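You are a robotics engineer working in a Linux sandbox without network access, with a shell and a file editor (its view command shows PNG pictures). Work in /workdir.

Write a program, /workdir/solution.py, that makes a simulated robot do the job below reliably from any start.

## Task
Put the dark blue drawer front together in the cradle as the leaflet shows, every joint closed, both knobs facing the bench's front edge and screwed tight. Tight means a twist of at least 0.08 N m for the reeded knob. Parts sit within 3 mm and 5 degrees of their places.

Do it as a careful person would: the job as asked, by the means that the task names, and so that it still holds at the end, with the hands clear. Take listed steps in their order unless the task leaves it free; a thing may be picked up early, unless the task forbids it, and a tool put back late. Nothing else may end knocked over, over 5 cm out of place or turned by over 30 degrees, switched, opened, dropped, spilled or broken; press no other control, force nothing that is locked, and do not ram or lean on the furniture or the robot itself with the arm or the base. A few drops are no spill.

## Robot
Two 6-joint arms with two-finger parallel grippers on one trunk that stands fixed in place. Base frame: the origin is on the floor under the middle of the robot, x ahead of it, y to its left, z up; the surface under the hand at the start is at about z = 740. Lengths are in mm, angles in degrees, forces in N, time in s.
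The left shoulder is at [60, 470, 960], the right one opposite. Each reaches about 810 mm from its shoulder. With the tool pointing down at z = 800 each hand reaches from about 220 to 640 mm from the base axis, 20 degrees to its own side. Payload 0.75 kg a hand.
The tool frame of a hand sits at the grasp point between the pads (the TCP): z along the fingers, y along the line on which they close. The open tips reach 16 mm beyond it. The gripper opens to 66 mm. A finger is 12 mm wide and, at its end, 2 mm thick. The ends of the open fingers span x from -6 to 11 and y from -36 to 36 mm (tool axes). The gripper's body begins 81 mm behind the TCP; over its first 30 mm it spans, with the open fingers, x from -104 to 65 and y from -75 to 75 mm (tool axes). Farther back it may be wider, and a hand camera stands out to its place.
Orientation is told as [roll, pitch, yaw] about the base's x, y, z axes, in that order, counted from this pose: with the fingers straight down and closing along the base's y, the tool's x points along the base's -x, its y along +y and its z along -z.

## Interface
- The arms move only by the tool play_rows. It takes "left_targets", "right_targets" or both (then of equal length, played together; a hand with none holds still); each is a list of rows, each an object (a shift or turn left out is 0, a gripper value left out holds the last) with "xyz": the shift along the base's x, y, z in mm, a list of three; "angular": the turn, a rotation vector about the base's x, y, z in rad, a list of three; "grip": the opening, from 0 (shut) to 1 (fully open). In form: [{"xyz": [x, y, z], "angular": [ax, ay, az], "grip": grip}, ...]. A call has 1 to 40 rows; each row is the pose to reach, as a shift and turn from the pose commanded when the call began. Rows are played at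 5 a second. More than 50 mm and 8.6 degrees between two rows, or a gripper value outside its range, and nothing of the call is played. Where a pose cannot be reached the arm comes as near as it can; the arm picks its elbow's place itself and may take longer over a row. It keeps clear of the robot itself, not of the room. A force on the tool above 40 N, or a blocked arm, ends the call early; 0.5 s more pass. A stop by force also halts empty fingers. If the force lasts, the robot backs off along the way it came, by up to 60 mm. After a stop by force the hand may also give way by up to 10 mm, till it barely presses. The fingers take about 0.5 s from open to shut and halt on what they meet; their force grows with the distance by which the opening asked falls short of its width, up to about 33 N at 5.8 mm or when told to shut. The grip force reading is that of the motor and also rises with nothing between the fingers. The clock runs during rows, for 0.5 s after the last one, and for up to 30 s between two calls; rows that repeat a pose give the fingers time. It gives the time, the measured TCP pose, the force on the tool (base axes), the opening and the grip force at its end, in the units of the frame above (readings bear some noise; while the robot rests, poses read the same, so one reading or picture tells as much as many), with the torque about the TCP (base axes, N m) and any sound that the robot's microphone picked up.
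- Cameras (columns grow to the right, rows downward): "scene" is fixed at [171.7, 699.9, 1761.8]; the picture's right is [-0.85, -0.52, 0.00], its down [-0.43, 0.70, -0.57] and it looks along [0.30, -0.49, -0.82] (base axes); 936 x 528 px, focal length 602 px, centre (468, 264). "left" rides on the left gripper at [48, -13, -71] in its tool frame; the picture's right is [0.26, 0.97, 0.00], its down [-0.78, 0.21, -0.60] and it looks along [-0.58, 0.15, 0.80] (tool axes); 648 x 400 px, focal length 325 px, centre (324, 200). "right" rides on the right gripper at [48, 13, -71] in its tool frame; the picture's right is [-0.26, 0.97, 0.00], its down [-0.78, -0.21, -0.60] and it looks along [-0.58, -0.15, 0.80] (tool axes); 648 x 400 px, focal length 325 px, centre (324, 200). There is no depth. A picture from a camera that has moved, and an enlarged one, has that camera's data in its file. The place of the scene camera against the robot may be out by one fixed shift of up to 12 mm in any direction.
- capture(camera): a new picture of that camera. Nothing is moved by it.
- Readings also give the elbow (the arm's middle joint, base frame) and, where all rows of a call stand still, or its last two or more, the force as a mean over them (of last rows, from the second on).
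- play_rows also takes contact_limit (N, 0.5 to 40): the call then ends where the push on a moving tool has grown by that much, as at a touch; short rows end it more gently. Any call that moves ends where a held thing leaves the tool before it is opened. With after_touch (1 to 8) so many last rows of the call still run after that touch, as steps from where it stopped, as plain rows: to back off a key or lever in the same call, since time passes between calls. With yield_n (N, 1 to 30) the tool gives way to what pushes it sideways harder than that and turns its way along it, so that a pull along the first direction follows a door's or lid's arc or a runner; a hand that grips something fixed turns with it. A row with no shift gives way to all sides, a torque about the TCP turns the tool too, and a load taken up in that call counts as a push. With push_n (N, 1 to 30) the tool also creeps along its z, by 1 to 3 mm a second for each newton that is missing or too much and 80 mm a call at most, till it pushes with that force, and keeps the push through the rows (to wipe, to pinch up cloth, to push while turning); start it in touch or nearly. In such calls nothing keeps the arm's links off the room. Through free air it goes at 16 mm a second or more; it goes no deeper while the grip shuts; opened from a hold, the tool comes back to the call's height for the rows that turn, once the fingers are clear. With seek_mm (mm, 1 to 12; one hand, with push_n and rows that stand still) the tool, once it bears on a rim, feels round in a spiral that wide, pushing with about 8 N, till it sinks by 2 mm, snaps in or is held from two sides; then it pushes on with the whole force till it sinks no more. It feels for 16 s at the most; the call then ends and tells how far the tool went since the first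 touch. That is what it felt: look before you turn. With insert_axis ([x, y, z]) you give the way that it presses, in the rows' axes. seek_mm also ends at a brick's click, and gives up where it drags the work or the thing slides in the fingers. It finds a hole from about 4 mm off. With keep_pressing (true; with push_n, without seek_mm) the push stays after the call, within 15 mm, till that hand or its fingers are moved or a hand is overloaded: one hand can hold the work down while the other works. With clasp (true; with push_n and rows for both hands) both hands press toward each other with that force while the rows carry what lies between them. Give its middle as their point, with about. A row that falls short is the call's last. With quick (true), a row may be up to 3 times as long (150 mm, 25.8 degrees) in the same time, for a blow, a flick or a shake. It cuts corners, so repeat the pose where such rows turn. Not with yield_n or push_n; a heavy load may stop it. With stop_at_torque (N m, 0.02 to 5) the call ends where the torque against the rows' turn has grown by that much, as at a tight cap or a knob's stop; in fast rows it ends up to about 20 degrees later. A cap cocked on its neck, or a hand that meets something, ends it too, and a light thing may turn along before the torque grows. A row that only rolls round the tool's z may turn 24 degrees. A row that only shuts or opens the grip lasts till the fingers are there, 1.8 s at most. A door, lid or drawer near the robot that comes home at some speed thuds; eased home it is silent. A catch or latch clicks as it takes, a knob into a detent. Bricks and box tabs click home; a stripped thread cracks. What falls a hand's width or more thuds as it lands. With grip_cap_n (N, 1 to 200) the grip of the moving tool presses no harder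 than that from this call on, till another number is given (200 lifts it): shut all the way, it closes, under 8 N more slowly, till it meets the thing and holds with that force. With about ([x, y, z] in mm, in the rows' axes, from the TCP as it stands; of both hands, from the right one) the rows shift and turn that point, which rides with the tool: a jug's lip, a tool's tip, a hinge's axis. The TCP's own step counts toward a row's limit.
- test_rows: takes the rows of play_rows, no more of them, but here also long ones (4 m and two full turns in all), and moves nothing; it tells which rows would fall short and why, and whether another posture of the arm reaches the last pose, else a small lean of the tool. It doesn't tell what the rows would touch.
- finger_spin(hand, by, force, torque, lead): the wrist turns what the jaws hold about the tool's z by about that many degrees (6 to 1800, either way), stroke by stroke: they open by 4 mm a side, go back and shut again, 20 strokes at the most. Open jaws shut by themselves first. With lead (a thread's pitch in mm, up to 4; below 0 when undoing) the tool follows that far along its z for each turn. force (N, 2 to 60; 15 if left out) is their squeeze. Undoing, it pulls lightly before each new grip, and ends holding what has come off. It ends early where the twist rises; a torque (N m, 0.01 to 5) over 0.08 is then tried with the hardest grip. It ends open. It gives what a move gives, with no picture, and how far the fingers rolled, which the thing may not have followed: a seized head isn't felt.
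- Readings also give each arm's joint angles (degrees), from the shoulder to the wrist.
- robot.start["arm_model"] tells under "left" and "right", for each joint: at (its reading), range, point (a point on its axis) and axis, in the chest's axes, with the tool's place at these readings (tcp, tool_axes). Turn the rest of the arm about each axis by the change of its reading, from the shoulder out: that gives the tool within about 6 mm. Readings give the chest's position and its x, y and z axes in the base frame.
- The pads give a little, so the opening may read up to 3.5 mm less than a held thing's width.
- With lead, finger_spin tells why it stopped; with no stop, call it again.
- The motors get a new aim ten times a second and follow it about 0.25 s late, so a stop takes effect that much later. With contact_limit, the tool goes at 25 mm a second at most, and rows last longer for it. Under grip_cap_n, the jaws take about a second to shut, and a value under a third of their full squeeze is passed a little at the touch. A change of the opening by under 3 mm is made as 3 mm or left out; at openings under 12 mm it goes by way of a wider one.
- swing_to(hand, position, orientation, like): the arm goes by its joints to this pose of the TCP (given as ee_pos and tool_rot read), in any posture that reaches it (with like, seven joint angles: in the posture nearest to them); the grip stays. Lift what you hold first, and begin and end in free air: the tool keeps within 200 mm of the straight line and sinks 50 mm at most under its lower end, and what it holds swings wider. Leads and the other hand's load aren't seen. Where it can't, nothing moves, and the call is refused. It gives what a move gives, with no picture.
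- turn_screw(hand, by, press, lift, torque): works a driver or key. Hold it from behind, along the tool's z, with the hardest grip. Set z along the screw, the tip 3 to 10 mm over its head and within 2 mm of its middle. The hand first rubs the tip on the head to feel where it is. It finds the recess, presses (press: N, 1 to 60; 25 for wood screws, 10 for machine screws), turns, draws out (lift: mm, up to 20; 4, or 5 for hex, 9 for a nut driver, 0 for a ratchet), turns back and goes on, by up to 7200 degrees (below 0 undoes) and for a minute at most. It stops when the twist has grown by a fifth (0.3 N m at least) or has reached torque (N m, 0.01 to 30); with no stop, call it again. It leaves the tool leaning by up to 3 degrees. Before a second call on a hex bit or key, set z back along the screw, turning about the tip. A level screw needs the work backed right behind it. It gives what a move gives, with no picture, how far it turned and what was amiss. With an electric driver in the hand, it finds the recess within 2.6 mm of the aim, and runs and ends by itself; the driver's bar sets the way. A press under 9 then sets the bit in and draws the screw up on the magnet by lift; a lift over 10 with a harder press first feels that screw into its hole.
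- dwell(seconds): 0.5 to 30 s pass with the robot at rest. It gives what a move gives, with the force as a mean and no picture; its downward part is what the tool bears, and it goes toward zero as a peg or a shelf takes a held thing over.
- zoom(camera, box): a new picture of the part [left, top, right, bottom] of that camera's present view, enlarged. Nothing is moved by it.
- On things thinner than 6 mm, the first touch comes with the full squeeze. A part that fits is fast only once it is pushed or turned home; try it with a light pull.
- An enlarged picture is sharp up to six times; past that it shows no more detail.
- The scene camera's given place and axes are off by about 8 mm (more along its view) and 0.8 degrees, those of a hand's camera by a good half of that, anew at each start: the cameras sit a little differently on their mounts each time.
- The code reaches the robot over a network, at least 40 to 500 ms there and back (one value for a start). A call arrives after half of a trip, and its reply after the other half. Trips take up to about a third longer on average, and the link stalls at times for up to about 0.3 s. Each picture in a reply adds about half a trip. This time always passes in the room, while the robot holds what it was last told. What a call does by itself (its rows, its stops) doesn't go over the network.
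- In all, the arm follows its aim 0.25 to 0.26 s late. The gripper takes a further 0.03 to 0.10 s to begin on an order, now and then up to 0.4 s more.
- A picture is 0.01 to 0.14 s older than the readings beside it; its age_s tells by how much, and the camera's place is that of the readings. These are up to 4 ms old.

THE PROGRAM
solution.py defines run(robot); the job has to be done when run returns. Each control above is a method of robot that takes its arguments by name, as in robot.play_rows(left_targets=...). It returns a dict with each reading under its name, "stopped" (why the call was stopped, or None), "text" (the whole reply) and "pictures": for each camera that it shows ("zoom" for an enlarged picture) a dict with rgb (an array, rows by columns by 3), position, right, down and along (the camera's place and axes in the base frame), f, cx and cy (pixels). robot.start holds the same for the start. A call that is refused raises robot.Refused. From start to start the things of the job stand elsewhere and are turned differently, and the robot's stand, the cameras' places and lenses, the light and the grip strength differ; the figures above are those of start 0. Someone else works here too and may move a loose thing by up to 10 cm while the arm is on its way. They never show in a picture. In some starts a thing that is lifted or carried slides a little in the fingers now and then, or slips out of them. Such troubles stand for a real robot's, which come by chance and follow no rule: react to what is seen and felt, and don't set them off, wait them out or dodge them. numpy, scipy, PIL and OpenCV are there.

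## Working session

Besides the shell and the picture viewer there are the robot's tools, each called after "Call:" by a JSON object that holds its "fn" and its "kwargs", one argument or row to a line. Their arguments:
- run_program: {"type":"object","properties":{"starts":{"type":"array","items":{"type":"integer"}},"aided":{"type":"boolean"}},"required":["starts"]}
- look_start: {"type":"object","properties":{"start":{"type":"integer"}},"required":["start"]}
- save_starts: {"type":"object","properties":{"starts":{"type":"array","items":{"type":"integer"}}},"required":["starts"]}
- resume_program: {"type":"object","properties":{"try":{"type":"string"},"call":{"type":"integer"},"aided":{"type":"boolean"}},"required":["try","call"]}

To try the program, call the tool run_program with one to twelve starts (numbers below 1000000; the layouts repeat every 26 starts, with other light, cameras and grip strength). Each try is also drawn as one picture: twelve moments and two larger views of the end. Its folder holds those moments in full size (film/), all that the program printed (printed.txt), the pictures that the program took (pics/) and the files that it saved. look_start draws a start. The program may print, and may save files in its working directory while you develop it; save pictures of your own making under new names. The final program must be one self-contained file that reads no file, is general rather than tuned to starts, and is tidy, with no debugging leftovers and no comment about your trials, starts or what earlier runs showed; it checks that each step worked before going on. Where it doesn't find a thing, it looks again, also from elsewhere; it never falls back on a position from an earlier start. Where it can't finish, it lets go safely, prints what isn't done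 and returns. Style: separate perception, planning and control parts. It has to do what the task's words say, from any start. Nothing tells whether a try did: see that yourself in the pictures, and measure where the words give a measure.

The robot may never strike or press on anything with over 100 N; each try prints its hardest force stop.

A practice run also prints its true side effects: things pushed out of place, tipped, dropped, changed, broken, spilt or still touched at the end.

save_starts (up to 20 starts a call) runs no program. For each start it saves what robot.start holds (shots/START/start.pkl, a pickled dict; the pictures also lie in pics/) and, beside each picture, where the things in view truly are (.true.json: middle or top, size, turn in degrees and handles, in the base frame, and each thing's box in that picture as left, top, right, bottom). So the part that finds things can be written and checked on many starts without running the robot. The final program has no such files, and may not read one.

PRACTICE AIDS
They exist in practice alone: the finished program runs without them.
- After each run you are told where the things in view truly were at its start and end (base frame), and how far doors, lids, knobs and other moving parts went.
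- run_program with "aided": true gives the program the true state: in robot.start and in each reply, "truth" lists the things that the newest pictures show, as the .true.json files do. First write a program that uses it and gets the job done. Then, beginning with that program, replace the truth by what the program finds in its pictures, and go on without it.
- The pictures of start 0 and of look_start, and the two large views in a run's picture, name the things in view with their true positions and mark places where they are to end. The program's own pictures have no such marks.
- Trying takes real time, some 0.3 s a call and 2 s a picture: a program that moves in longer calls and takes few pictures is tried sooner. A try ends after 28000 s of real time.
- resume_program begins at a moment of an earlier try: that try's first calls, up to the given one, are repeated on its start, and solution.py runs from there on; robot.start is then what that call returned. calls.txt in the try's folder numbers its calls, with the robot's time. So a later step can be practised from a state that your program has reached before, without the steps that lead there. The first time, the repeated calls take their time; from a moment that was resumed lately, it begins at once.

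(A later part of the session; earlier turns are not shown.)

```bash
cd /workdir; cat dev/b_parts.py; sed -n 1,303p dev/d_belief.py
```

```text
# ======================================================================================
# Models: what things look like
# ======================================================================================

PAINT, WOOD, PLY, BENCH, BRASS, STEEL, ROBOT, GREEN, UNKNOWN = range(9)


def contrast_table():
    """Weights of the relative change in brightness, warmth and green on passing from one material to another."""
    table = np.zeros((9, 9, 3))
    pairs = {(PAINT, BENCH): (0.37, 0.58, 0.1), (PAINT, PLY): (0.38, 0.71, 0.14), (PAINT, WOOD): (0.2, 1.0, 0.22),
             (PAINT, BRASS): (0.06, 0.72, 0.64), (PAINT, STEEL): (0.36, 1.23, 0.35), (PAINT, GREEN): (0.33, 0.46, 0.81),
             (PAINT, ROBOT): (0.16, 2.07, 0.37), (PAINT, UNKNOWN): (0.27, 0.84, 0.42),
             (WOOD, BENCH): (-0.08, -1.82, -1.1), (WOOD, PLY): (0.13, -2.09, 0.36), (PLY, BENCH): (-0.67, -3.47, -2.05),
             (BRASS, BENCH): (-0.04, -0.97, 0), (BRASS, PLY): (0, -1.0, 0), (STEEL, PLY): (0.4, 1.0, 0),
             (ROBOT, BENCH): (0.5, 0, 0), (ROBOT, PLY): (0.5, 0.1, 0), (ROBOT, WOOD): (0.41, 1.23, 0.27),
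             (ROBOT, BRASS): (-0.04, 1.59, -1.22), (ROBOT, UNKNOWN): (0.5, 0, 0)}
    for (a, b), weights in pairs.items():
        table[a, b], table[b, a] = weights, -np.array(weights)
    return table


CONTRAST = contrast_table()


# ======================================================================================
# Models: the parts. Their axes are those of the finished front: x to its back, y to the left, z up.
# ======================================================================================

BENCH_Z, BENCH_FRONT = 740.0, 270.0
PLATE, RAIL_HEIGHT, UPRIGHT_HEIGHT, TENON, GROOVE = 12.0, 45.0, 100.0, 20.0, 10.0
STILE_Y, PANEL_Y, STUD, THREAD, PITCH, KNOB_WIDTH = 157.5, 78.75, 12.0, 5.0, 0.8, 30.0
HALF_TURN_X, HALF_TURN_Y, HALF_TURN_Z = (pose(np.diag(2 * axis - 1)) for axis in np.eye(3))
FACE_UP, FACE_DOWN, TOPPLED = rot_y(np.pi / 2), rot_y(-np.pi / 2), rot_y(13 * DEG)


class Kind:
    """A kind of thing: its shape, its mass in kg, the turns that leave it the same and the attitudes it can rest in."""

    def __init__(self, name, solids, mass=0.0, symmetries=(), rests=(FACE_UP,)):
        self.name, self.shape, self.mass, self.rests = name, Shape(solids), mass, rests
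        self.symmetries = [np.eye(4), *symmetries]
        self.blocks = [(s.centre, np.ptp(s.points, axis=0) / 2) for s in solids]
        self.probes = np.vstack([surface_points(*block) for block in self.blocks])


def surface_points(centre, half, spacing=24):
    """Points all over a box."""
    ticks = [np.linspace(-h, h, int(2 * h / spacing) + 2) for h in half]
    grid = np.array(list(itertools.product(*ticks)))
    return centre + grid[(np.abs(grid) >= half - 1e-9).any(1)]


def upright(name, low, high, symmetries):
    """A stile or muntin whose tenons reach from y = low to high. A stile's groove is on its +y side."""
    tenons = [box((7.8, high - low, TENON + 4), (0, (low + high) / 2, s * 58), WOOD, 1.2) for s in (-1, 1)]
    body = box((20, 45, UPRIGHT_HEIGHT), material=PAINT, bevel=1.2)
    return Kind(name, [body] + tenons, 0.055, symmetries, (FACE_UP, FACE_DOWN))


def cradle_solids():
    solids = [box((80, 410, PLATE), (0, 0, PLATE / 2), PLY, 1.8)]
    for s in (-1, 1):
        solids.append(box((60.5, 19.6, 26), (0, s * 190.4, 21), WOOD, 1.8))
        solids += [box((20, 70, 26), (t * 20.5, s * 125, 21), WOOD, 1.8) for t in (-1, 1)]
    return solids


RAIL = Kind("rail", [box((20, 360, RAIL_HEIGHT), material=PAINT, bevel=1.2)], 0.17, [HALF_TURN_Z],
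            (FACE_UP, FACE_DOWN, np.eye(3), rot_x(np.pi)))
STILE = upright("stile", -15.5, 12.5, [HALF_TURN_Y])
MUNTIN = upright("muntin", -12.5, 12.5, [HALF_TURN_X, HALF_TURN_Y, HALF_TURN_Z])
PANEL = Kind("panel", [box((8, 130, 118), material=PAINT, bevel=1.1), turned([(2.5, 4), (2.5, 4 + STUD)], STEEL, 12)],
             0.075, [HALF_TURN_X])
KNOB = Kind("knob", [turned([(6.5, 14.5), (13.5, 16), (15.3, 19), (15.3, 24.8), (12.2, 28.9)], BRASS, rims=(3, 4)),
                     turned([(11, 0), (11, 3), (6.5, 5)], BRASS), turned([(6.5, 5), (6.5, 14.5)], BRASS)],
            0.04, [pose(rot_x(turn * DEG)) for turn in range(30, 360, 30)], (FACE_UP, FACE_UP, TOPPLED, FACE_DOWN))
CRADLE = Kind("cradle", cradle_solids())
SHEET, SHEET_LEAN = np.array([420.0, 297.0]), rot_y(28 * DEG)
LEAFLET = Kind("leaflet", [box((190, *(SHEET + (30, 30))), (79, 0, SHEET[1] / 2))])
BENCH_TOP = Shape([box((700, 1900, 30), (BENCH_FRONT + 365, 0, BENCH_Z - 15), BENCH),
                   box((15, 1900, 30), (BENCH_FRONT + 7.5, 0, BENCH_Z - 15), GREEN)], 0)


# ======================================================================================
# Models: the robot's body
# ======================================================================================


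def finger_shape(side):
    """A finger in tool axes, shut. Only its blade is exact."""
    def section(back, thickness):
        return [(x, side * y, 16 - back) for x in (-1.5 - 0.35 * back, 8.5 + 0.211 * back)
                for y in (0.095 * back, thickness)]

    blade = section(0, 1.26) + section(44.1, 19.43) + section(64, 25.36)
    bulge = [(16.8 + 10.65 * np.cos(a), side * y, -50.1 + 10.65 * np.sin(a))
             for a in np.arange(-90, 60, 20) * DEG for y in (6.3 - np.sin(a), 25.1)]
    bulge += [(x, side * y, -35.7) for x in (0, 19) for y in (4.9, 22.1)] + [(0, side * 25.1, -60.8)]
    return Shape([Solid(blade, ROBOT), Solid(bulge, ROBOT), box((40, 35, 28), (0, side * 24.5, -67), ROBOT)], 1)


def finger_probes(side):
    """Points on the outline of a finger."""
    return np.array([(x, side * y, 16 - back) for back in (0, 8, 18, 30, 44, 58, 70)
                     for x in (-1.5 - 0.37 * back, 3.5, 8.5 + (0.22 if back < 50 else 0.3) * back)
                     for y in (0.095 * back, min(2 + 0.41 * back, 30))])


def hand_spheres(hand):
    """Rows of centre (tool axes) and radius that cover a hand behind its fingers."""
    y = 13 * SIDE[hand]
    return np.array([(0, k * 27, -88, 24) for k in range(-2, 3)]
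                    + [(0, 0, z, 42) for z in (-125, -155, -185)]
                    + [(-84, 0, -110, 29), (-52, 0, -120, 24), (54, y, -79, 15), (34, y, -88, 11)], float)


PAD_SPOT = pose(None, (3.5, 0, 8))
FINGERS = {side: finger_shape(side) for side in (-1, 1)}
FINGER_PROBES = {side: finger_probes(side) for side in (-1, 1)}
HAND_SPHERES = {hand: hand_spheres(hand) for hand in SIDE}
HAND_BODY = Shape([box((46, 156, 30), (0, 0, -93), ROBOT), box((76, 96, 140), (0, 0, -165), ROBOT),
                   box((84, 52, 62), (-72, 0, -113), ROBOT), box((46, 50, 18), (44, 0, -89), ROBOT)], 0)
FOREARM_BODY = Shape([box((90, 104, 400), (0, 0, 130), ROBOT)], 0)
UPPER_ARM_BODY = Shape([box((110, 100, 400), (-30, 0, 140), ROBOT)], 0)
PLATFORM = (np.array([-80, 0, 415.0]), np.array([255, 700, 415.0]))
ROBOT_BASE = Shape([box(2 * PLATFORM[1], PLATFORM[0], ROBOT)]
                   + [box((170, 170, 180), shoulder(hand) - 50 * EZ, ROBOT) for hand in SIDE], 0)

# ======================================================================================
# Perception: the joint estimate of all poses and of the robot's own errors
# ======================================================================================


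def as_root(sigma):
    """A root of a covariance, from standard deviations or as it is given."""
    return np.diag(sigma) if np.ndim(sigma) == 1 else sigma


def spread(turn, shift, axes=np.eye(3)):
    """A root of a pose's covariance, from its deviations (degrees and mm) about and along some axes."""
    root = np.zeros((6, 6))
    root[:3, :3], root[3:, 3:] = axes * np.multiply(turn, DEG), axes * shift
    return root


class Belief:
    """Named values (poses or vectors) with one covariance. A pose varies by a turn and shift in its own axes."""

    def __init__(self):
        self.values, self.slots, self.cov = {}, {}, np.zeros((0, 0))

    def put(self, name, value, sigma):
        """Sets a value that owes nothing to the others."""
        self.drop(name)
        root = as_root(sigma)
        n, size = len(self.cov), len(root)
        self.values[name], self.slots[name] = value, slice(n, n + size)
        self.cov = np.pad(self.cov, (0, size))
        self.cov[n:, n:] = root @ root.T

    def drop(self, name):
        if name in self.slots:
            gone = self.slots.pop(name)
            size = gone.stop - gone.start
            del self.values[name]
            self.cov = np.delete(np.delete(self.cov, gone, 0), gone, 1)
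            self.slots = {key: slice(s.start - size, s.stop - size) if s.start > gone.start else s
                          for key, s in self.slots.items()}

    def loosen(self, name, sigma):
        root = as_root(sigma)
        self.cov[self.slots[name], self.slots[name]] += root @ root.T

    def loosen_together(self, changes):
        """Adds one doubt that changes several named values at once."""
        column = np.zeros(len(self.cov))
        for name, change in changes.items():
            column[self.slots[name]] = change
        self.cov = self.cov + np.outer(column, column)

    def turn(self, name, by):
        """Gives a pose other axes of its own."""
        slot, change = self.slots[name], twists(inverse(by))
        self.values[name] = self.values[name] @ by
        self.cov[slot, :] = change @ self.cov[slot, :]
        self.cov[:, slot] = self.cov[:, slot] @ change.T

    def fade(self, name, keep, sigma):
        """Keeps only a share of what is known of a vector that is otherwise as uncertain as sigma."""
        slot = self.slots[name]
        self.values[name] = keep * self.values[name]
        self.cov[slot, :] *= keep[:, None]
        self.cov[:, slot] *= keep
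        self.loosen(name, sigma * np.sqrt(1 - keep ** 2))

    def varied(self, step):
        values = {}
        for name, value in self.values.items():
            part = step[self.slots[name]]
            values[name] = value + part if value.ndim == 1 else value @ pose(rotation(part[:3]), part[3:])
        return values

    def state(self):
        return dict(self.values), dict(self.slots), self.cov.copy()

    def restore(self, state):
        self.values, self.slots, self.cov = dict(state[0]), dict(state[1]), state[2].copy()

    def locate(self, frame, values=None, known=None):
        """A frame's pose, and its twist for a change of each of the belief's numbers."""
        known = {} if known is None else known
        if frame not in known:
            if frame is None:
                known[frame] = np.eye(4), np.zeros((6, len(self.cov)))
            else:
                values = values or self.values
                known[frame] = frame.place(values, self.slots, *self.locate(frame.parent, values, known))
        return known[frame]

    def pose(self, frame):
        return self.locate(frame)[0]

    def relative(self, frame, against):
        """A frame's pose in another, and the rates of its turn about and shift along its own axes."""
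        (T, J), (base, base_rates) = self.locate(frame), self.locate(against)
        return inverse(base) @ T, np.linalg.solve(twists(T), J - base_rates)

    def doubt(self, frame, against=None):
        """The covariance of a frame's pose in another."""
        rates = self.relative(frame, against)[1]
        return rates @ self.cov @ rates.T

    def observe(self, frame, against, measured, sigma):
        """Takes in a measurement of a frame's pose in another."""
        T, rates = self.relative(frame, against)
        error = inverse(T) @ measured
        gain = self.cov @ rates.T @ np.linalg.inv(rates @ self.cov @ rates.T + as_root(sigma) @ as_root(sigma).T)
        self.values = self.varied(gain @ np.r_[rotation_vector(error[:3, :3]), error[:3, 3]])
        self.cov = self.cov - gain @ rates @ self.cov
        self.cov = (self.cov + self.cov.T) / 2


class Frame:
    """A frame that stands in its parent (None: the base) at a pose of the belief."""

    def __init__(self, name, parent=None):
        self.name, self.parent = name, parent

    def place(self, values, slots, T, J):
        T, J = T @ values[self.name], J.copy()
        J[:, slots[self.name]] += twists(T)
        return T, J


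class Fixed:
    """A frame at a known pose in its parent."""

    def __init__(self, T, parent=None):
        self.T, self.parent = T, parent

    def place(self, values, slots, T, J):
        return T @ self.T, J


class ToolFrame:
    """The true tool frame of an arm at some joint readings.

    The arm's errors are offsets and give of the joints and a shift of the shoulder; `play` names
    the small errors of the joints that change with every move.
    """

    ERRORS = np.r_[np.array([0.9, 0.5, 0.5, 2.6, 0.8, 1.4]) * DEG, np.array([0.05, 0.12, 0.5, 0.4]) * DEG, 3, 3, 3]
    PLAY = np.array([0.06, 0.06, 0.08, 0.14, 0.08, 0.14]) * DEG
    parent = None

    def __init__(self, hand, play, q, torques):
        self.hand, self.play, self.q, self.torques = hand, play, q, torques

    def slack(self, values, torques):
        """How far the joints truly are from their readings."""
        errors = values[self.hand]
        return errors[:6] + np.r_[0, errors[6:10], 0] * torques + values[self.play]

    def place(self, values, slots, T, J):
        posture = Posture(self.hand, self.q + self.slack(values, self.torques))
        rates, J = posture.twists(), J.copy()
        J[:, slots[self.hand]] = np.c_[rates, (rates * self.torques)[:, 1:5], np.eye(6)[:, 3:]]
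        J[:, slots[self.play]] = rates
        return shifted(posture.tool, values[self.hand][10:]), J


class View:
    """A picture with its camera's frame and the (frame, shape) pairs of all that may show in it."""

    def __init__(self, picture, camera, bodies):
        self.picture, self.camera, self.bodies = picture, camera, bodies

    def with_bodies(self, bodies):
        return View(self.picture, self.camera, self.bodies + bodies)


class Fit:
    """Moves the belief till the edges of the wanted frames lie on the edges in the views."""

    INDEPENDENT_POINTS = 30

    def __init__(self, belief, views, wanted, spacing=9):
        self.belief, self.views, self.wanted, self.spacing = belief, views, wanted, spacing
        self.prior = np.linalg.inv(belief.cov)
        self.root = np.linalg.cholesky(belief.cov)
        self.step = np.zeros(len(belief.cov))
        self.information = self.prior
        self.counts = {frame: np.zeros(2) for frame in wanted}

    def run(self, sweep=True):
        self._sample()
        if sweep and self._sweep([[0, 1, 2]], 50):
            self._sample()
            self._sweep([[k] for k in range(6)], 97)
            self._sample()
        for reach, tolerances in ((8, (4.0, 2.5, 1.5)), (4, (1.2, 0.8, 0.7))):
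            if reach == 4:
                self._sample()
            for edges in self.edges:
                edges.search(reach, self.spacing)
            for tolerance in tolerances:
                self._descend(tolerance)
        return self

    def reach_out(self):
        """Draws the belief toward edges that lie far off, as the ends of long things may."""
        for tolerances in ((16, 12), (8, 6)):
            self._sample()
            for edges in self.edges:
                edges.search(tolerances[0] + 6, self.spacing)
            for tolerance in tolerances:
                self._descend(tolerance)
        return self

    def total(self):
        """The numbers of all strong edge points that were found and that were expected."""
        return sum(self.counts.values(), np.zeros(2))

    def support(self, frame):
        """The share of a frame's expected strong edge points that were found in place, and their number."""
        found, expected = self.counts[frame]
        return found / max(expected, 1), expected

    def surprise(self):
        """The square of how far the fit has moved the belief, in standard deviations."""
        return self.step @ self.prior @ self.step

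    def accept(self):
        self.belief.values = self.belief.varied(self.step)
        cov = np.linalg.inv(self.information)
        self.belief.cov = (cov + cov.T) / 2

    def _placed(self):
        values, known = self.belief.varied(self.step), {}
        return lambda frame: self.belief.locate(frame, values, known)

    def _sample(self):
        locate = self._placed()
        self.seen, self.edges = [], []
        for view in self.views:
            wanted = [b for b, (frame, _) in enumerate(view.bodies) if frame in self.wanted]
            placed = [(locate(frame)[0], shape) for frame, shape in view.bodies]
            edges = Edges(view.picture, locate(view.camera)[0], placed, wanted, self.spacing)
            if len(edges.body):
                self.seen.append(view)
                self.edges.append(edges)

    def _linearise(self, view, edges, locate):
        numbers = np.unique(edges.body)
        camera, camera_rate = locate(view.camera)
        shift, rates = edges.linearise(camera, {b: locate(view.bodies[b][0])[0] for b in numbers})
        return shift, rates, {b: locate(view.bodies[b][0])[1] - camera_rate for b in numbers}

    def _sweep(self, groups, percentile):
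        """Tries a grid along each group of the belief's most telling doubts; False if they are too small for that.

        A grid is fine enough for the given percentile of the points.
        """
        locate, movers = self._placed(), []
        for view, edges in zip(self.seen, self.edges):
            _, rates, relative = self._linearise(view, edges, locate)
            mover = np.zeros((len(rates), 2, len(self.step)))
            for b, J in relative.items():
                mover[edges.body == b] = rates[edges.body == b] @ (J @ self.root)
            movers.append(mover)
        if sum(map(len, movers)) < 6:
            return False
        across = np.vstack([np.einsum("nc,nck->nk", e.normal, m) for e, m in zip(self.edges, movers)])
        modes = np.linalg.svd(across, full_matrices=False)[2][:6]
        moves = np.abs(across @ modes.T)
        sizes = np.maximum(np.percentile(moves, percentile, axis=0), np.sqrt((moves ** 2).mean(0))) + 1e-6
        if sizes.max() < 2:
            return False
        start, best = modes @ np.linalg.solve(self.root, self.step), np.zeros(6)
        for group in groups:
            pitch = max(1.5, (np.prod(np.maximum(6 * sizes[group], 2)) / 2500) ** (1 / len(group)))
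            ticks = [np.arange(-int(3 * s / pitch), int(3 * s / pitch) + 1) * pitch / s if k in group else [best[k]]
                     for k, s in enumerate(sizes)]
            grid = np.array(list(itertools.product(*ticks)))
            grid = grid[(grid[:, group] ** 2).sum(1) < 10]
            score = sum(edges.agreement(np.einsum("nck,gk->ngc", mover @ modes.T, grid), 0.8 + pitch * 0.8)
                        for edges, mover in zip(self.edges, movers))
            best = grid[np.argmax(score / len(across) - 0.002 * ((grid + start) ** 2).sum(1))]
        self.step = self.step + self.root @ (best @ modes)
        return True

    def _descend(self, tolerance):
        locate = self._placed()
        information, pull = self.prior.copy(), -self.prior @ self.step
        self.counts = {frame: np.zeros(2) for frame in self.wanted}
        for view, edges in zip(self.seen, self.edges):
            shift, rates, relative = self._linearise(view, edges, locate)
            rows = np.einsum("nc,nck->nk", edges.normal, rates)
            noise = np.hypot(0.4, edges.blur * edges.picture.f / edges.depth)
            ways, trust = edges.misfit(shift, np.hypot(tolerance, 2 * noise))
            weight = trust / noise ** 2
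            for b, J in relative.items():
                own = edges.body == b
                weighted = rows[own].T * weight[own] * min(1, self.INDEPENDENT_POINTS / own.sum())
                information += J.T @ (weighted @ rows[own]) @ J
                pull += J.T @ (weighted @ ways[own])
                self.counts[view.bodies[b][0]] += (trust[own & edges.sure] > 0.2).sum(), (own & edges.sure).sum()
        self.information = information
        self.step = self.step + np.linalg.solve(information, pull)
```

```bash
cd /workdir; cat dev/y_debug.py | sed -n 1,191p; grep -h "look panel" runs/04[012]_start*/log.txt | head -20
```

```text
# ---- development only ----
import glob, io, pickle, re, sys, time
np.set_printoptions(precision=1, suppress=True, linewidth=220)
G = globals()
def _registry():
    R = {}
    for k, v in G.items():
        if isinstance(v, type) and v.__module__ == G["__name__"]: R["c:" + k] = v
        elif isinstance(v, Kind): R["k:" + k] = v; R["s:" + k] = v.shape
        elif isinstance(v, Shape): R["h:" + k] = v
    for k, v in FINGERS.items(): R[f"f:{k}"] = v
    R["robot"] = G.get("ROBOT_NOW", R)
    return R
def dumps(obj):
    ids = {id(v): k for k, v in _registry().items()}
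    f = io.BytesIO(); p = pickle.Pickler(f); p.persistent_id = lambda o: ids.get(id(o)); p.dump(obj); return f.getvalue()
def loads(b):
    R = _registry(); u = pickle.Unpickler(io.BytesIO(b)); u.persistent_load = R.__getitem__; return u.load()
class Counting:
    def __init__(self, robot):
        self._r, self.start, self.Refused, self.n, self.last = robot, robot.start, robot.Refused, 0, robot.start; self.time = robot.start['time']
    def __getattr__(self, name):
        def call(**kw):
            self.n += 1; self.last = r = getattr(self._r, name)(**kw); self.time = r.get('time', self.time)
            if "truth" in r:
                tt = r["truth"]; TRUTH["raw"] = tt
                if name in ("capture", "zoom"): TRUTH["now"] = (TRUTH.get("now", []) if TRUTH.get("n") == self.n - 1 else []) + [x for x in tt if "centre" in x]; TRUTH["n"] = self.n
            if r.get("stopped") or name in ("finger_spin",) or re.search("sound|hear|crack|click|thud|out of reach", r["text"]): say("  !", name, r.get("stopped"), "|", " ".join(l for l in r["text"].split("\n") if "out of reach" in l or not re.match(r"(left|right|time|chest)", l))[:420])
            return r
        return call
def say(*a):
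    r = G.get("ROBOT_NOW")
    if not r: return print(*a)
    with open("log.txt", "a") as f: print("[%d %.0f]" % (r.n, r.time), *a, file=f)
def overlay(rgb, E, gam=0.7):
    im = np.ascontiguousarray((255 * (rgb / 255.) ** gam).astype(np.uint8))
    for e in E:
        t = e.misfit(np.zeros_like(e.pixels), np.full(len(e.pixels), 1.5))[1] if hasattr(e, "offsets") else np.ones(len(e.pixels))
        for u, n, tt, f in zip(e.pixels, e.normal, t, e.firm):
            c = ((0, 255, 0) if f else (0, 220, 255)) if tt > 0.2 else (255, 0, 0)
            tn = np.array([n[1], -n[0]]) * 2
            cv2.line(im, tuple((16 * (u - tn)).astype(int).tolist()), tuple((16 * (u + tn)).astype(int).tolist()), c, 1, cv2.LINE_AA, 4)
    return im
def wrap(cls, name):
    def deco(f):
        old = getattr(cls, name); setattr(cls, name, lambda *a, **k: f(old, *a, **k))
    return deco
@wrap(Scene, "view")
def _(old, self, camera, raw, *a, **k):
    v = old(self, camera, raw, *a, **k); v.picture.rgb = raw["rgb"]; v.picture.info = {k: x for k, x in raw.items() if k != "rgb"}
    v.picture.call = G["ROBOT_NOW"].n if "ROBOT_NOW" in G else 0
    return v
def draw(scene, views):
    ims = []
    for v in views:
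        f = Fit(scene.belief, [v.with_bodies(scene.bodies())], [t.frame for t in scene.things]); f._sample()
        for e in f.edges: e.search(4, 9)
        im = overlay(v.picture.rgb, f.edges); ims.append(cv2.resize(im, None, fx=400 / im.shape[0], fy=400 / im.shape[0], interpolation=cv2.INTER_AREA))
    return np.hstack(ims)
def stash(tag, scene, views, extra=None):
    keep = [(v.picture.rgb, v.picture.channels) for v in views]
    for v in views: v.picture.rgb = v.picture.channels = None
    open(f"{tag}.pkl", "wb").write(dumps((scene, views, extra)))
    for v, k in zip(views, keep): v.picture.rgb, v.picture.channels = k
def describe(scene):
    return " ".join("%s%s" % (t.kind.name[:2] + t.name.split()[1], scene.pose(t)[:3, 3].round().astype(int)) for t in scene.things)
SUP = []
@wrap(Scene, "fit")
def _(old, self, views, things, *a):
    f = old(self, views, things, *a); c = sum(f.counts.values(), np.zeros(2)); SUP.append("%d/%d" % tuple(c)); return f
TRUTH = {}
def errs(scene, watched):
    tr = TRUTH.get("now")
    if not tr: return ""
    def err(t):
        c = apply(scene.pose(t), (t.kind.probes.min(0) + t.kind.probes.max(0)) / 2)
        m = min(tr, key=lambda x: np.linalg.norm(np.array(x["centre"]) - c)); return c - m["centre"]
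    ref = [t for t in scene.things if t.placed and t.kind is RAIL][:1]
    return "ERR " + " ".join(str(err(t) - (err(ref[0]) if ref and t is not ref[0] else 0)) for t in watched)
@wrap(Scene, "track")
def _(old, self, views, watched):
    if "ROBOT_NOW" not in G: return old(self, views, watched)
    n = G["ROBOT_NOW"].n; stash(f"look{n:04d}", self, views, watched); before = {t: self.pose(t) for t in self.things}; held = {t: self.belief.values[t.name] for t in watched}
    SUP.clear(); r = old(self, views, watched)
    cv2.imwrite(f"look{n:04d}.jpg", draw(self, views)[..., ::-1])
    gone = [t.name for t in before if t not in self.things]
    say("    look", " ".join("%s d%.1f/%.1f" % (t.name, gap(held[t], self.belief.values[t.name])[0], gap(held[t], self.belief.values[t.name])[1] / DEG) for t in watched), " ".join(SUP), "LOST" * bool(r), "GONE %s" % gone if gone else "", errs(self, watched))
    return r
@wrap(Scene, "survey")
def _(old, self, views):
    if "ROBOT_NOW" not in G: return old(self, views)
    n = G["ROBOT_NOW"].n; stash(f"survey{n:04d}", self, views); t0 = time.process_time()
    r = old(self, views); say("survey tied", len(r), "of", len(views), describe(self), self.missing(), "%.0fs" % (time.process_time() - t0))
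    return r
@wrap(Scene, "place_camera")
def _(old, self, hand, views):
    r = old(self, hand, views); D = inverse(nominal_mount(hand)) @ self.belief.values[hand + " camera"]
    say("MOUNT", hand, r, D[:3, 3], rotation_vector(D[:3, :3]) / DEG); return r
def checkpoint(job):
    r = G["ROBOT_NOW"]
    if "time" not in r.last: r.dwell(seconds=0.5)
    say("checkpoint"); open("state%04d_t%.2f.pkl" % (r.n, r.last["time"]), "wb").write(dumps(job))
def restore(robot):
    """The job as it was saved at the moment that this run resumes."""
    G["ROBOT_NOW"] = r = Counting(robot)
    if robot.start["time"] > 0:
        start = os.getcwd().split("start")[-1].split("_")[0]
        f = sorted(glob.glob("/workdir/runs/*start%s*/state*_t%.2f.pkl" % (start, robot.start["time"])))[-1]
        r.n = int(f.split("state")[-1][:4]); print("resumed", f)
        return r, loads(open(f, "rb").read())
    return r, None
def gd(g): return 'w%d at%s z%s x%s'%(g.width,g.tool[:3,3].round(),g.tool[:3,2].round(1),g.tool[:3,0].round(1))
@wrap(Fitter,"pick")
def _(old,self,thing,o):
    say("PICK",thing.name,o.arm.hand,gd(o.grasp),"cost %.1f"%o.cost,"q",(o.arm.q/DEG).round(),getattr(o,'slot',None) and o.slot.title); old(self,thing,o); say("  held",gd(self.grasp_of(thing)),"width",self.scene.opening[o.arm.hand])
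@wrap(Fitter,"pass_on")
def _(old,self,thing,o):
    say("PASS",thing.name,gd(o.grasp),"cost %.1f"%o.cost,o.pose[:3,3]); old(self,thing,o); say("  held",gd(self.grasp_of(thing)),"width",self.scene.opening[thing.holder])
@wrap(Fitter,"lay_down")
def _(old,self,thing,o):
    say("LAY",thing.name,o.pose[:3,3],"cost %.1f"%o.cost); old(self,thing,o)
@wrap(Fitter,"insert")
def _(old,self,slot,thing,o):
    say("INSERT",slot.title,thing.holder,"cost %.1f"%o.cost,"q",(o.arm.q/DEG).round()); return old(self,slot,thing,o)
@wrap(Fitter,"offsets")
def _(old,self,slot,thing,*a):
    r=old(self,slot,thing,*a); K=slot.socket(self.scene.pose); T=inverse(K)@self.scene.pose(thing); B=inverse(self.scene.pose(self.scene.cradle))@K
    say("    lift %.1f..%.1f aside %.1f"%(r[0].min(),r[0].max(),np.linalg.norm(r[1],axis=1).max()),(T[:3,3]-slot.offset[:3,3]),"rot",rotation_vector(T[:3,:3]@slot.offset[:3,:3].T)/DEG,"lean %.1f"%(np.arcsin(B[0,2])/DEG),"F",np.array(self.arms.reply[thing.holder+"_ft_force"]).round() if thing.holder else ""); return r
@wrap(Fitter,"step_in")
def _(old,self,slot,thing,entry,nudge):
    say("  STEP",slot.title,entry,nudge); return old(self,slot,thing,entry,nudge)
@wrap(Fitter,"push_home")
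def _(old,self,slot,thing,force):
    say("  PUSH",slot.title,force); return old(self,slot,thing,force)
@wrap(Fitter,"twist")
def _(old,self,hand,moves,sq):
    r=old(self,hand,moves,sq); say("  twist",[(o,round(a/DEG)) for o,a in moves],sq,"%.2f"%r,self.scene.opening[hand],self.arms.reply[hand+"_ee_pos"]); return r
@wrap(Fitter,"pull_tight")
def _(old,self,*a):
    r=old(self,*a); say("TIGHT",r); return r
@wrap(Fitter,"reseat")
def _(old,self,slot):
    say("RESEAT",slot.title); return old(self,slot)
@wrap(Fitter,"tighten")
def _(old,self,slot,rail):
    say("TIGHTEN",slot.title); return old(self,slot,rail)
@wrap(Fitter,"steady")
def _(old,self,o,rail,cams):
    say("STEADY",o.arm.hand,gd(o.grasp),"cost %.1f"%o.cost); old(self,o,rail,cams); S=self.scene; h=o.arm.hand
    say("  steady miss",(S.tool(h)-rail.nominal(S.pose(S.cradle))@o.grasp.tool)[:3,3],"F",self.arms.reply[h+"_ft_force"])
@wrap(Job,"inspect")
def _(old,self):
    r=old(self); c=self.scene.pose(self.scene.cradle)
    say("INSPECT",[s.title for s in r[0]],[s.title for s in r[1]],"%.1f"%r[2]," ".join(str((inverse(c)@self.scene.pose(s.thing))[:3,3]-s.nominal(np.eye(4))[:3,3]) for s in self.slots if s.thing))
    say("  TRUE",sorted({(x["name"].split()[-1][:2],*map(int,x["centre"])) for x in TRUTH.get("now",[]) if x["name"]!="leaflet"})); return r
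@wrap(Job,"advance")
def _(old,self):
    if self.scene.things: checkpoint(self)
    return old(self)
@wrap(Job,"recover")
def _(old,self,trouble):
    import traceback
    say("SETBACK",repr(trouble)[:110],[f.name for f in traceback.extract_tb(trouble.__traceback__) if f.name not in ("<lambda>","_")][2:]); return old(self,trouble)
@wrap(Fitter,"centre_on")
def _(old,self,hand,slot):
    r=old(self,hand,slot); S=self.scene; say("  knob lift %.1f at"%r,apply(inverse(slot.nominal(S.pose(S.cradle))),S.pose(slot.thing)[:3,3]),"true",sorted({(x["name"].split()[-1][:2],*map(int,x["centre"])) for x in TRUTH.get("now",[]) if x["name"].split()[-1] in ("panel","knob","rail")}),"F other",self.arms.reply[other(hand)+"_ft_force"]); return r
@wrap(Hands,"settle")
def _(old,self,hand,tool,points,tol,*a,**k):
    ms=[]; g=self.glide
    def gl(h,t): ms.append((self.scene.tool(hand)-tool)[:3,3]); g(h,t)
    self.glide=gl
    try: old(self,hand,tool,points,tol,*a,**k)
    finally: del self.glide
    if len(ms)>2: say("    settle",*ms,(self.scene.tool(hand)-tool)[:3,3],"F",np.array(self.arms.reply[hand+"_ft_force"]).round())
def upgrade(job):
    """Brings a job that was saved by older code up to date."""
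    if not hasattr(job,"top"):
        new=assembly()
        for a,b in zip(sum(job.steps,[]),sum(new,[])): b.thing,b.fast=a.thing,getattr(a,"fast",bool(a.thing))
        job.steps=new; job.slots=[s for st in new[1:] for s in st]; job.top=new[-2][0]; job.faults=[]; job.moved=set(); job.steadying=None
        for t in job.scene.things:
            if t.grasp: t.grasp.planned=True
    for k,v in dict(failures=0,reseatings=0,straightenings=0,settled=True,stale=False).items(): job.__dict__.setdefault(k,v)
    job.scene.__dict__.setdefault("fallen",set())
    job.room.__dict__.setdefault("margins",2)
    if not hasattr(job,"room"):
        job.room=Room(job.middle); job.leaflet=None
        if job.back is not None: job.room.back=job.back
    return job
[18 47]     look panel 16 d0.2/0.2 4/4 66/66   
[20 48]     look panel 16 d0.4/0.1 5/5 80/81   
[24 53]     look panel 16 d0.4/0.6 2/2 57/58   
[26 63]     look panel 16 d0.6/0.1 0/0 58/59   
[28 65]     look panel 16 d0.0/0.1 0/0 57/59   
[33 71]     look panel 16 d0.6/0.7 12/12 67/67   
[269 414]     look panel 53 d0.7/0.2 0/0 72/74   
[271 415]     look panel 53 d0.4/0.2 0/0 80/81   
[275 420]     look panel 53 d0.2/0.6 0/0 77/80   
[278 429]     look panel 53 d0.1/0.3 0/0 75/78   
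[282 441]     look panel 53 d0.1/0.6 128/131 108/114   
[285 443]     look panel 53 d0.0/0.1 107/135 101/104   
[288 445]     look panel 53 d0.1/0.1 113/128 95/100   
[292 448]     look panel 53 d0.1/0.3 112/130 80/83   
[295 449]     look panel 53 d0.1/0.8 126/128 79/84   
[298 451]     look panel 53 d0.1/0.6 118/120 79/81   
[307 462]     look panel 53 d1.2/1.3 65/67 14/16 14/16   
[312 468]     look panel 53 d1.4/0.7 105/115 23/25 22/24   
[315 478]     look panel 16 d1.5/0.1 0/0 68/69   
[317 480]     look panel 16 d0.5/0.1 0/0 77/80   
```

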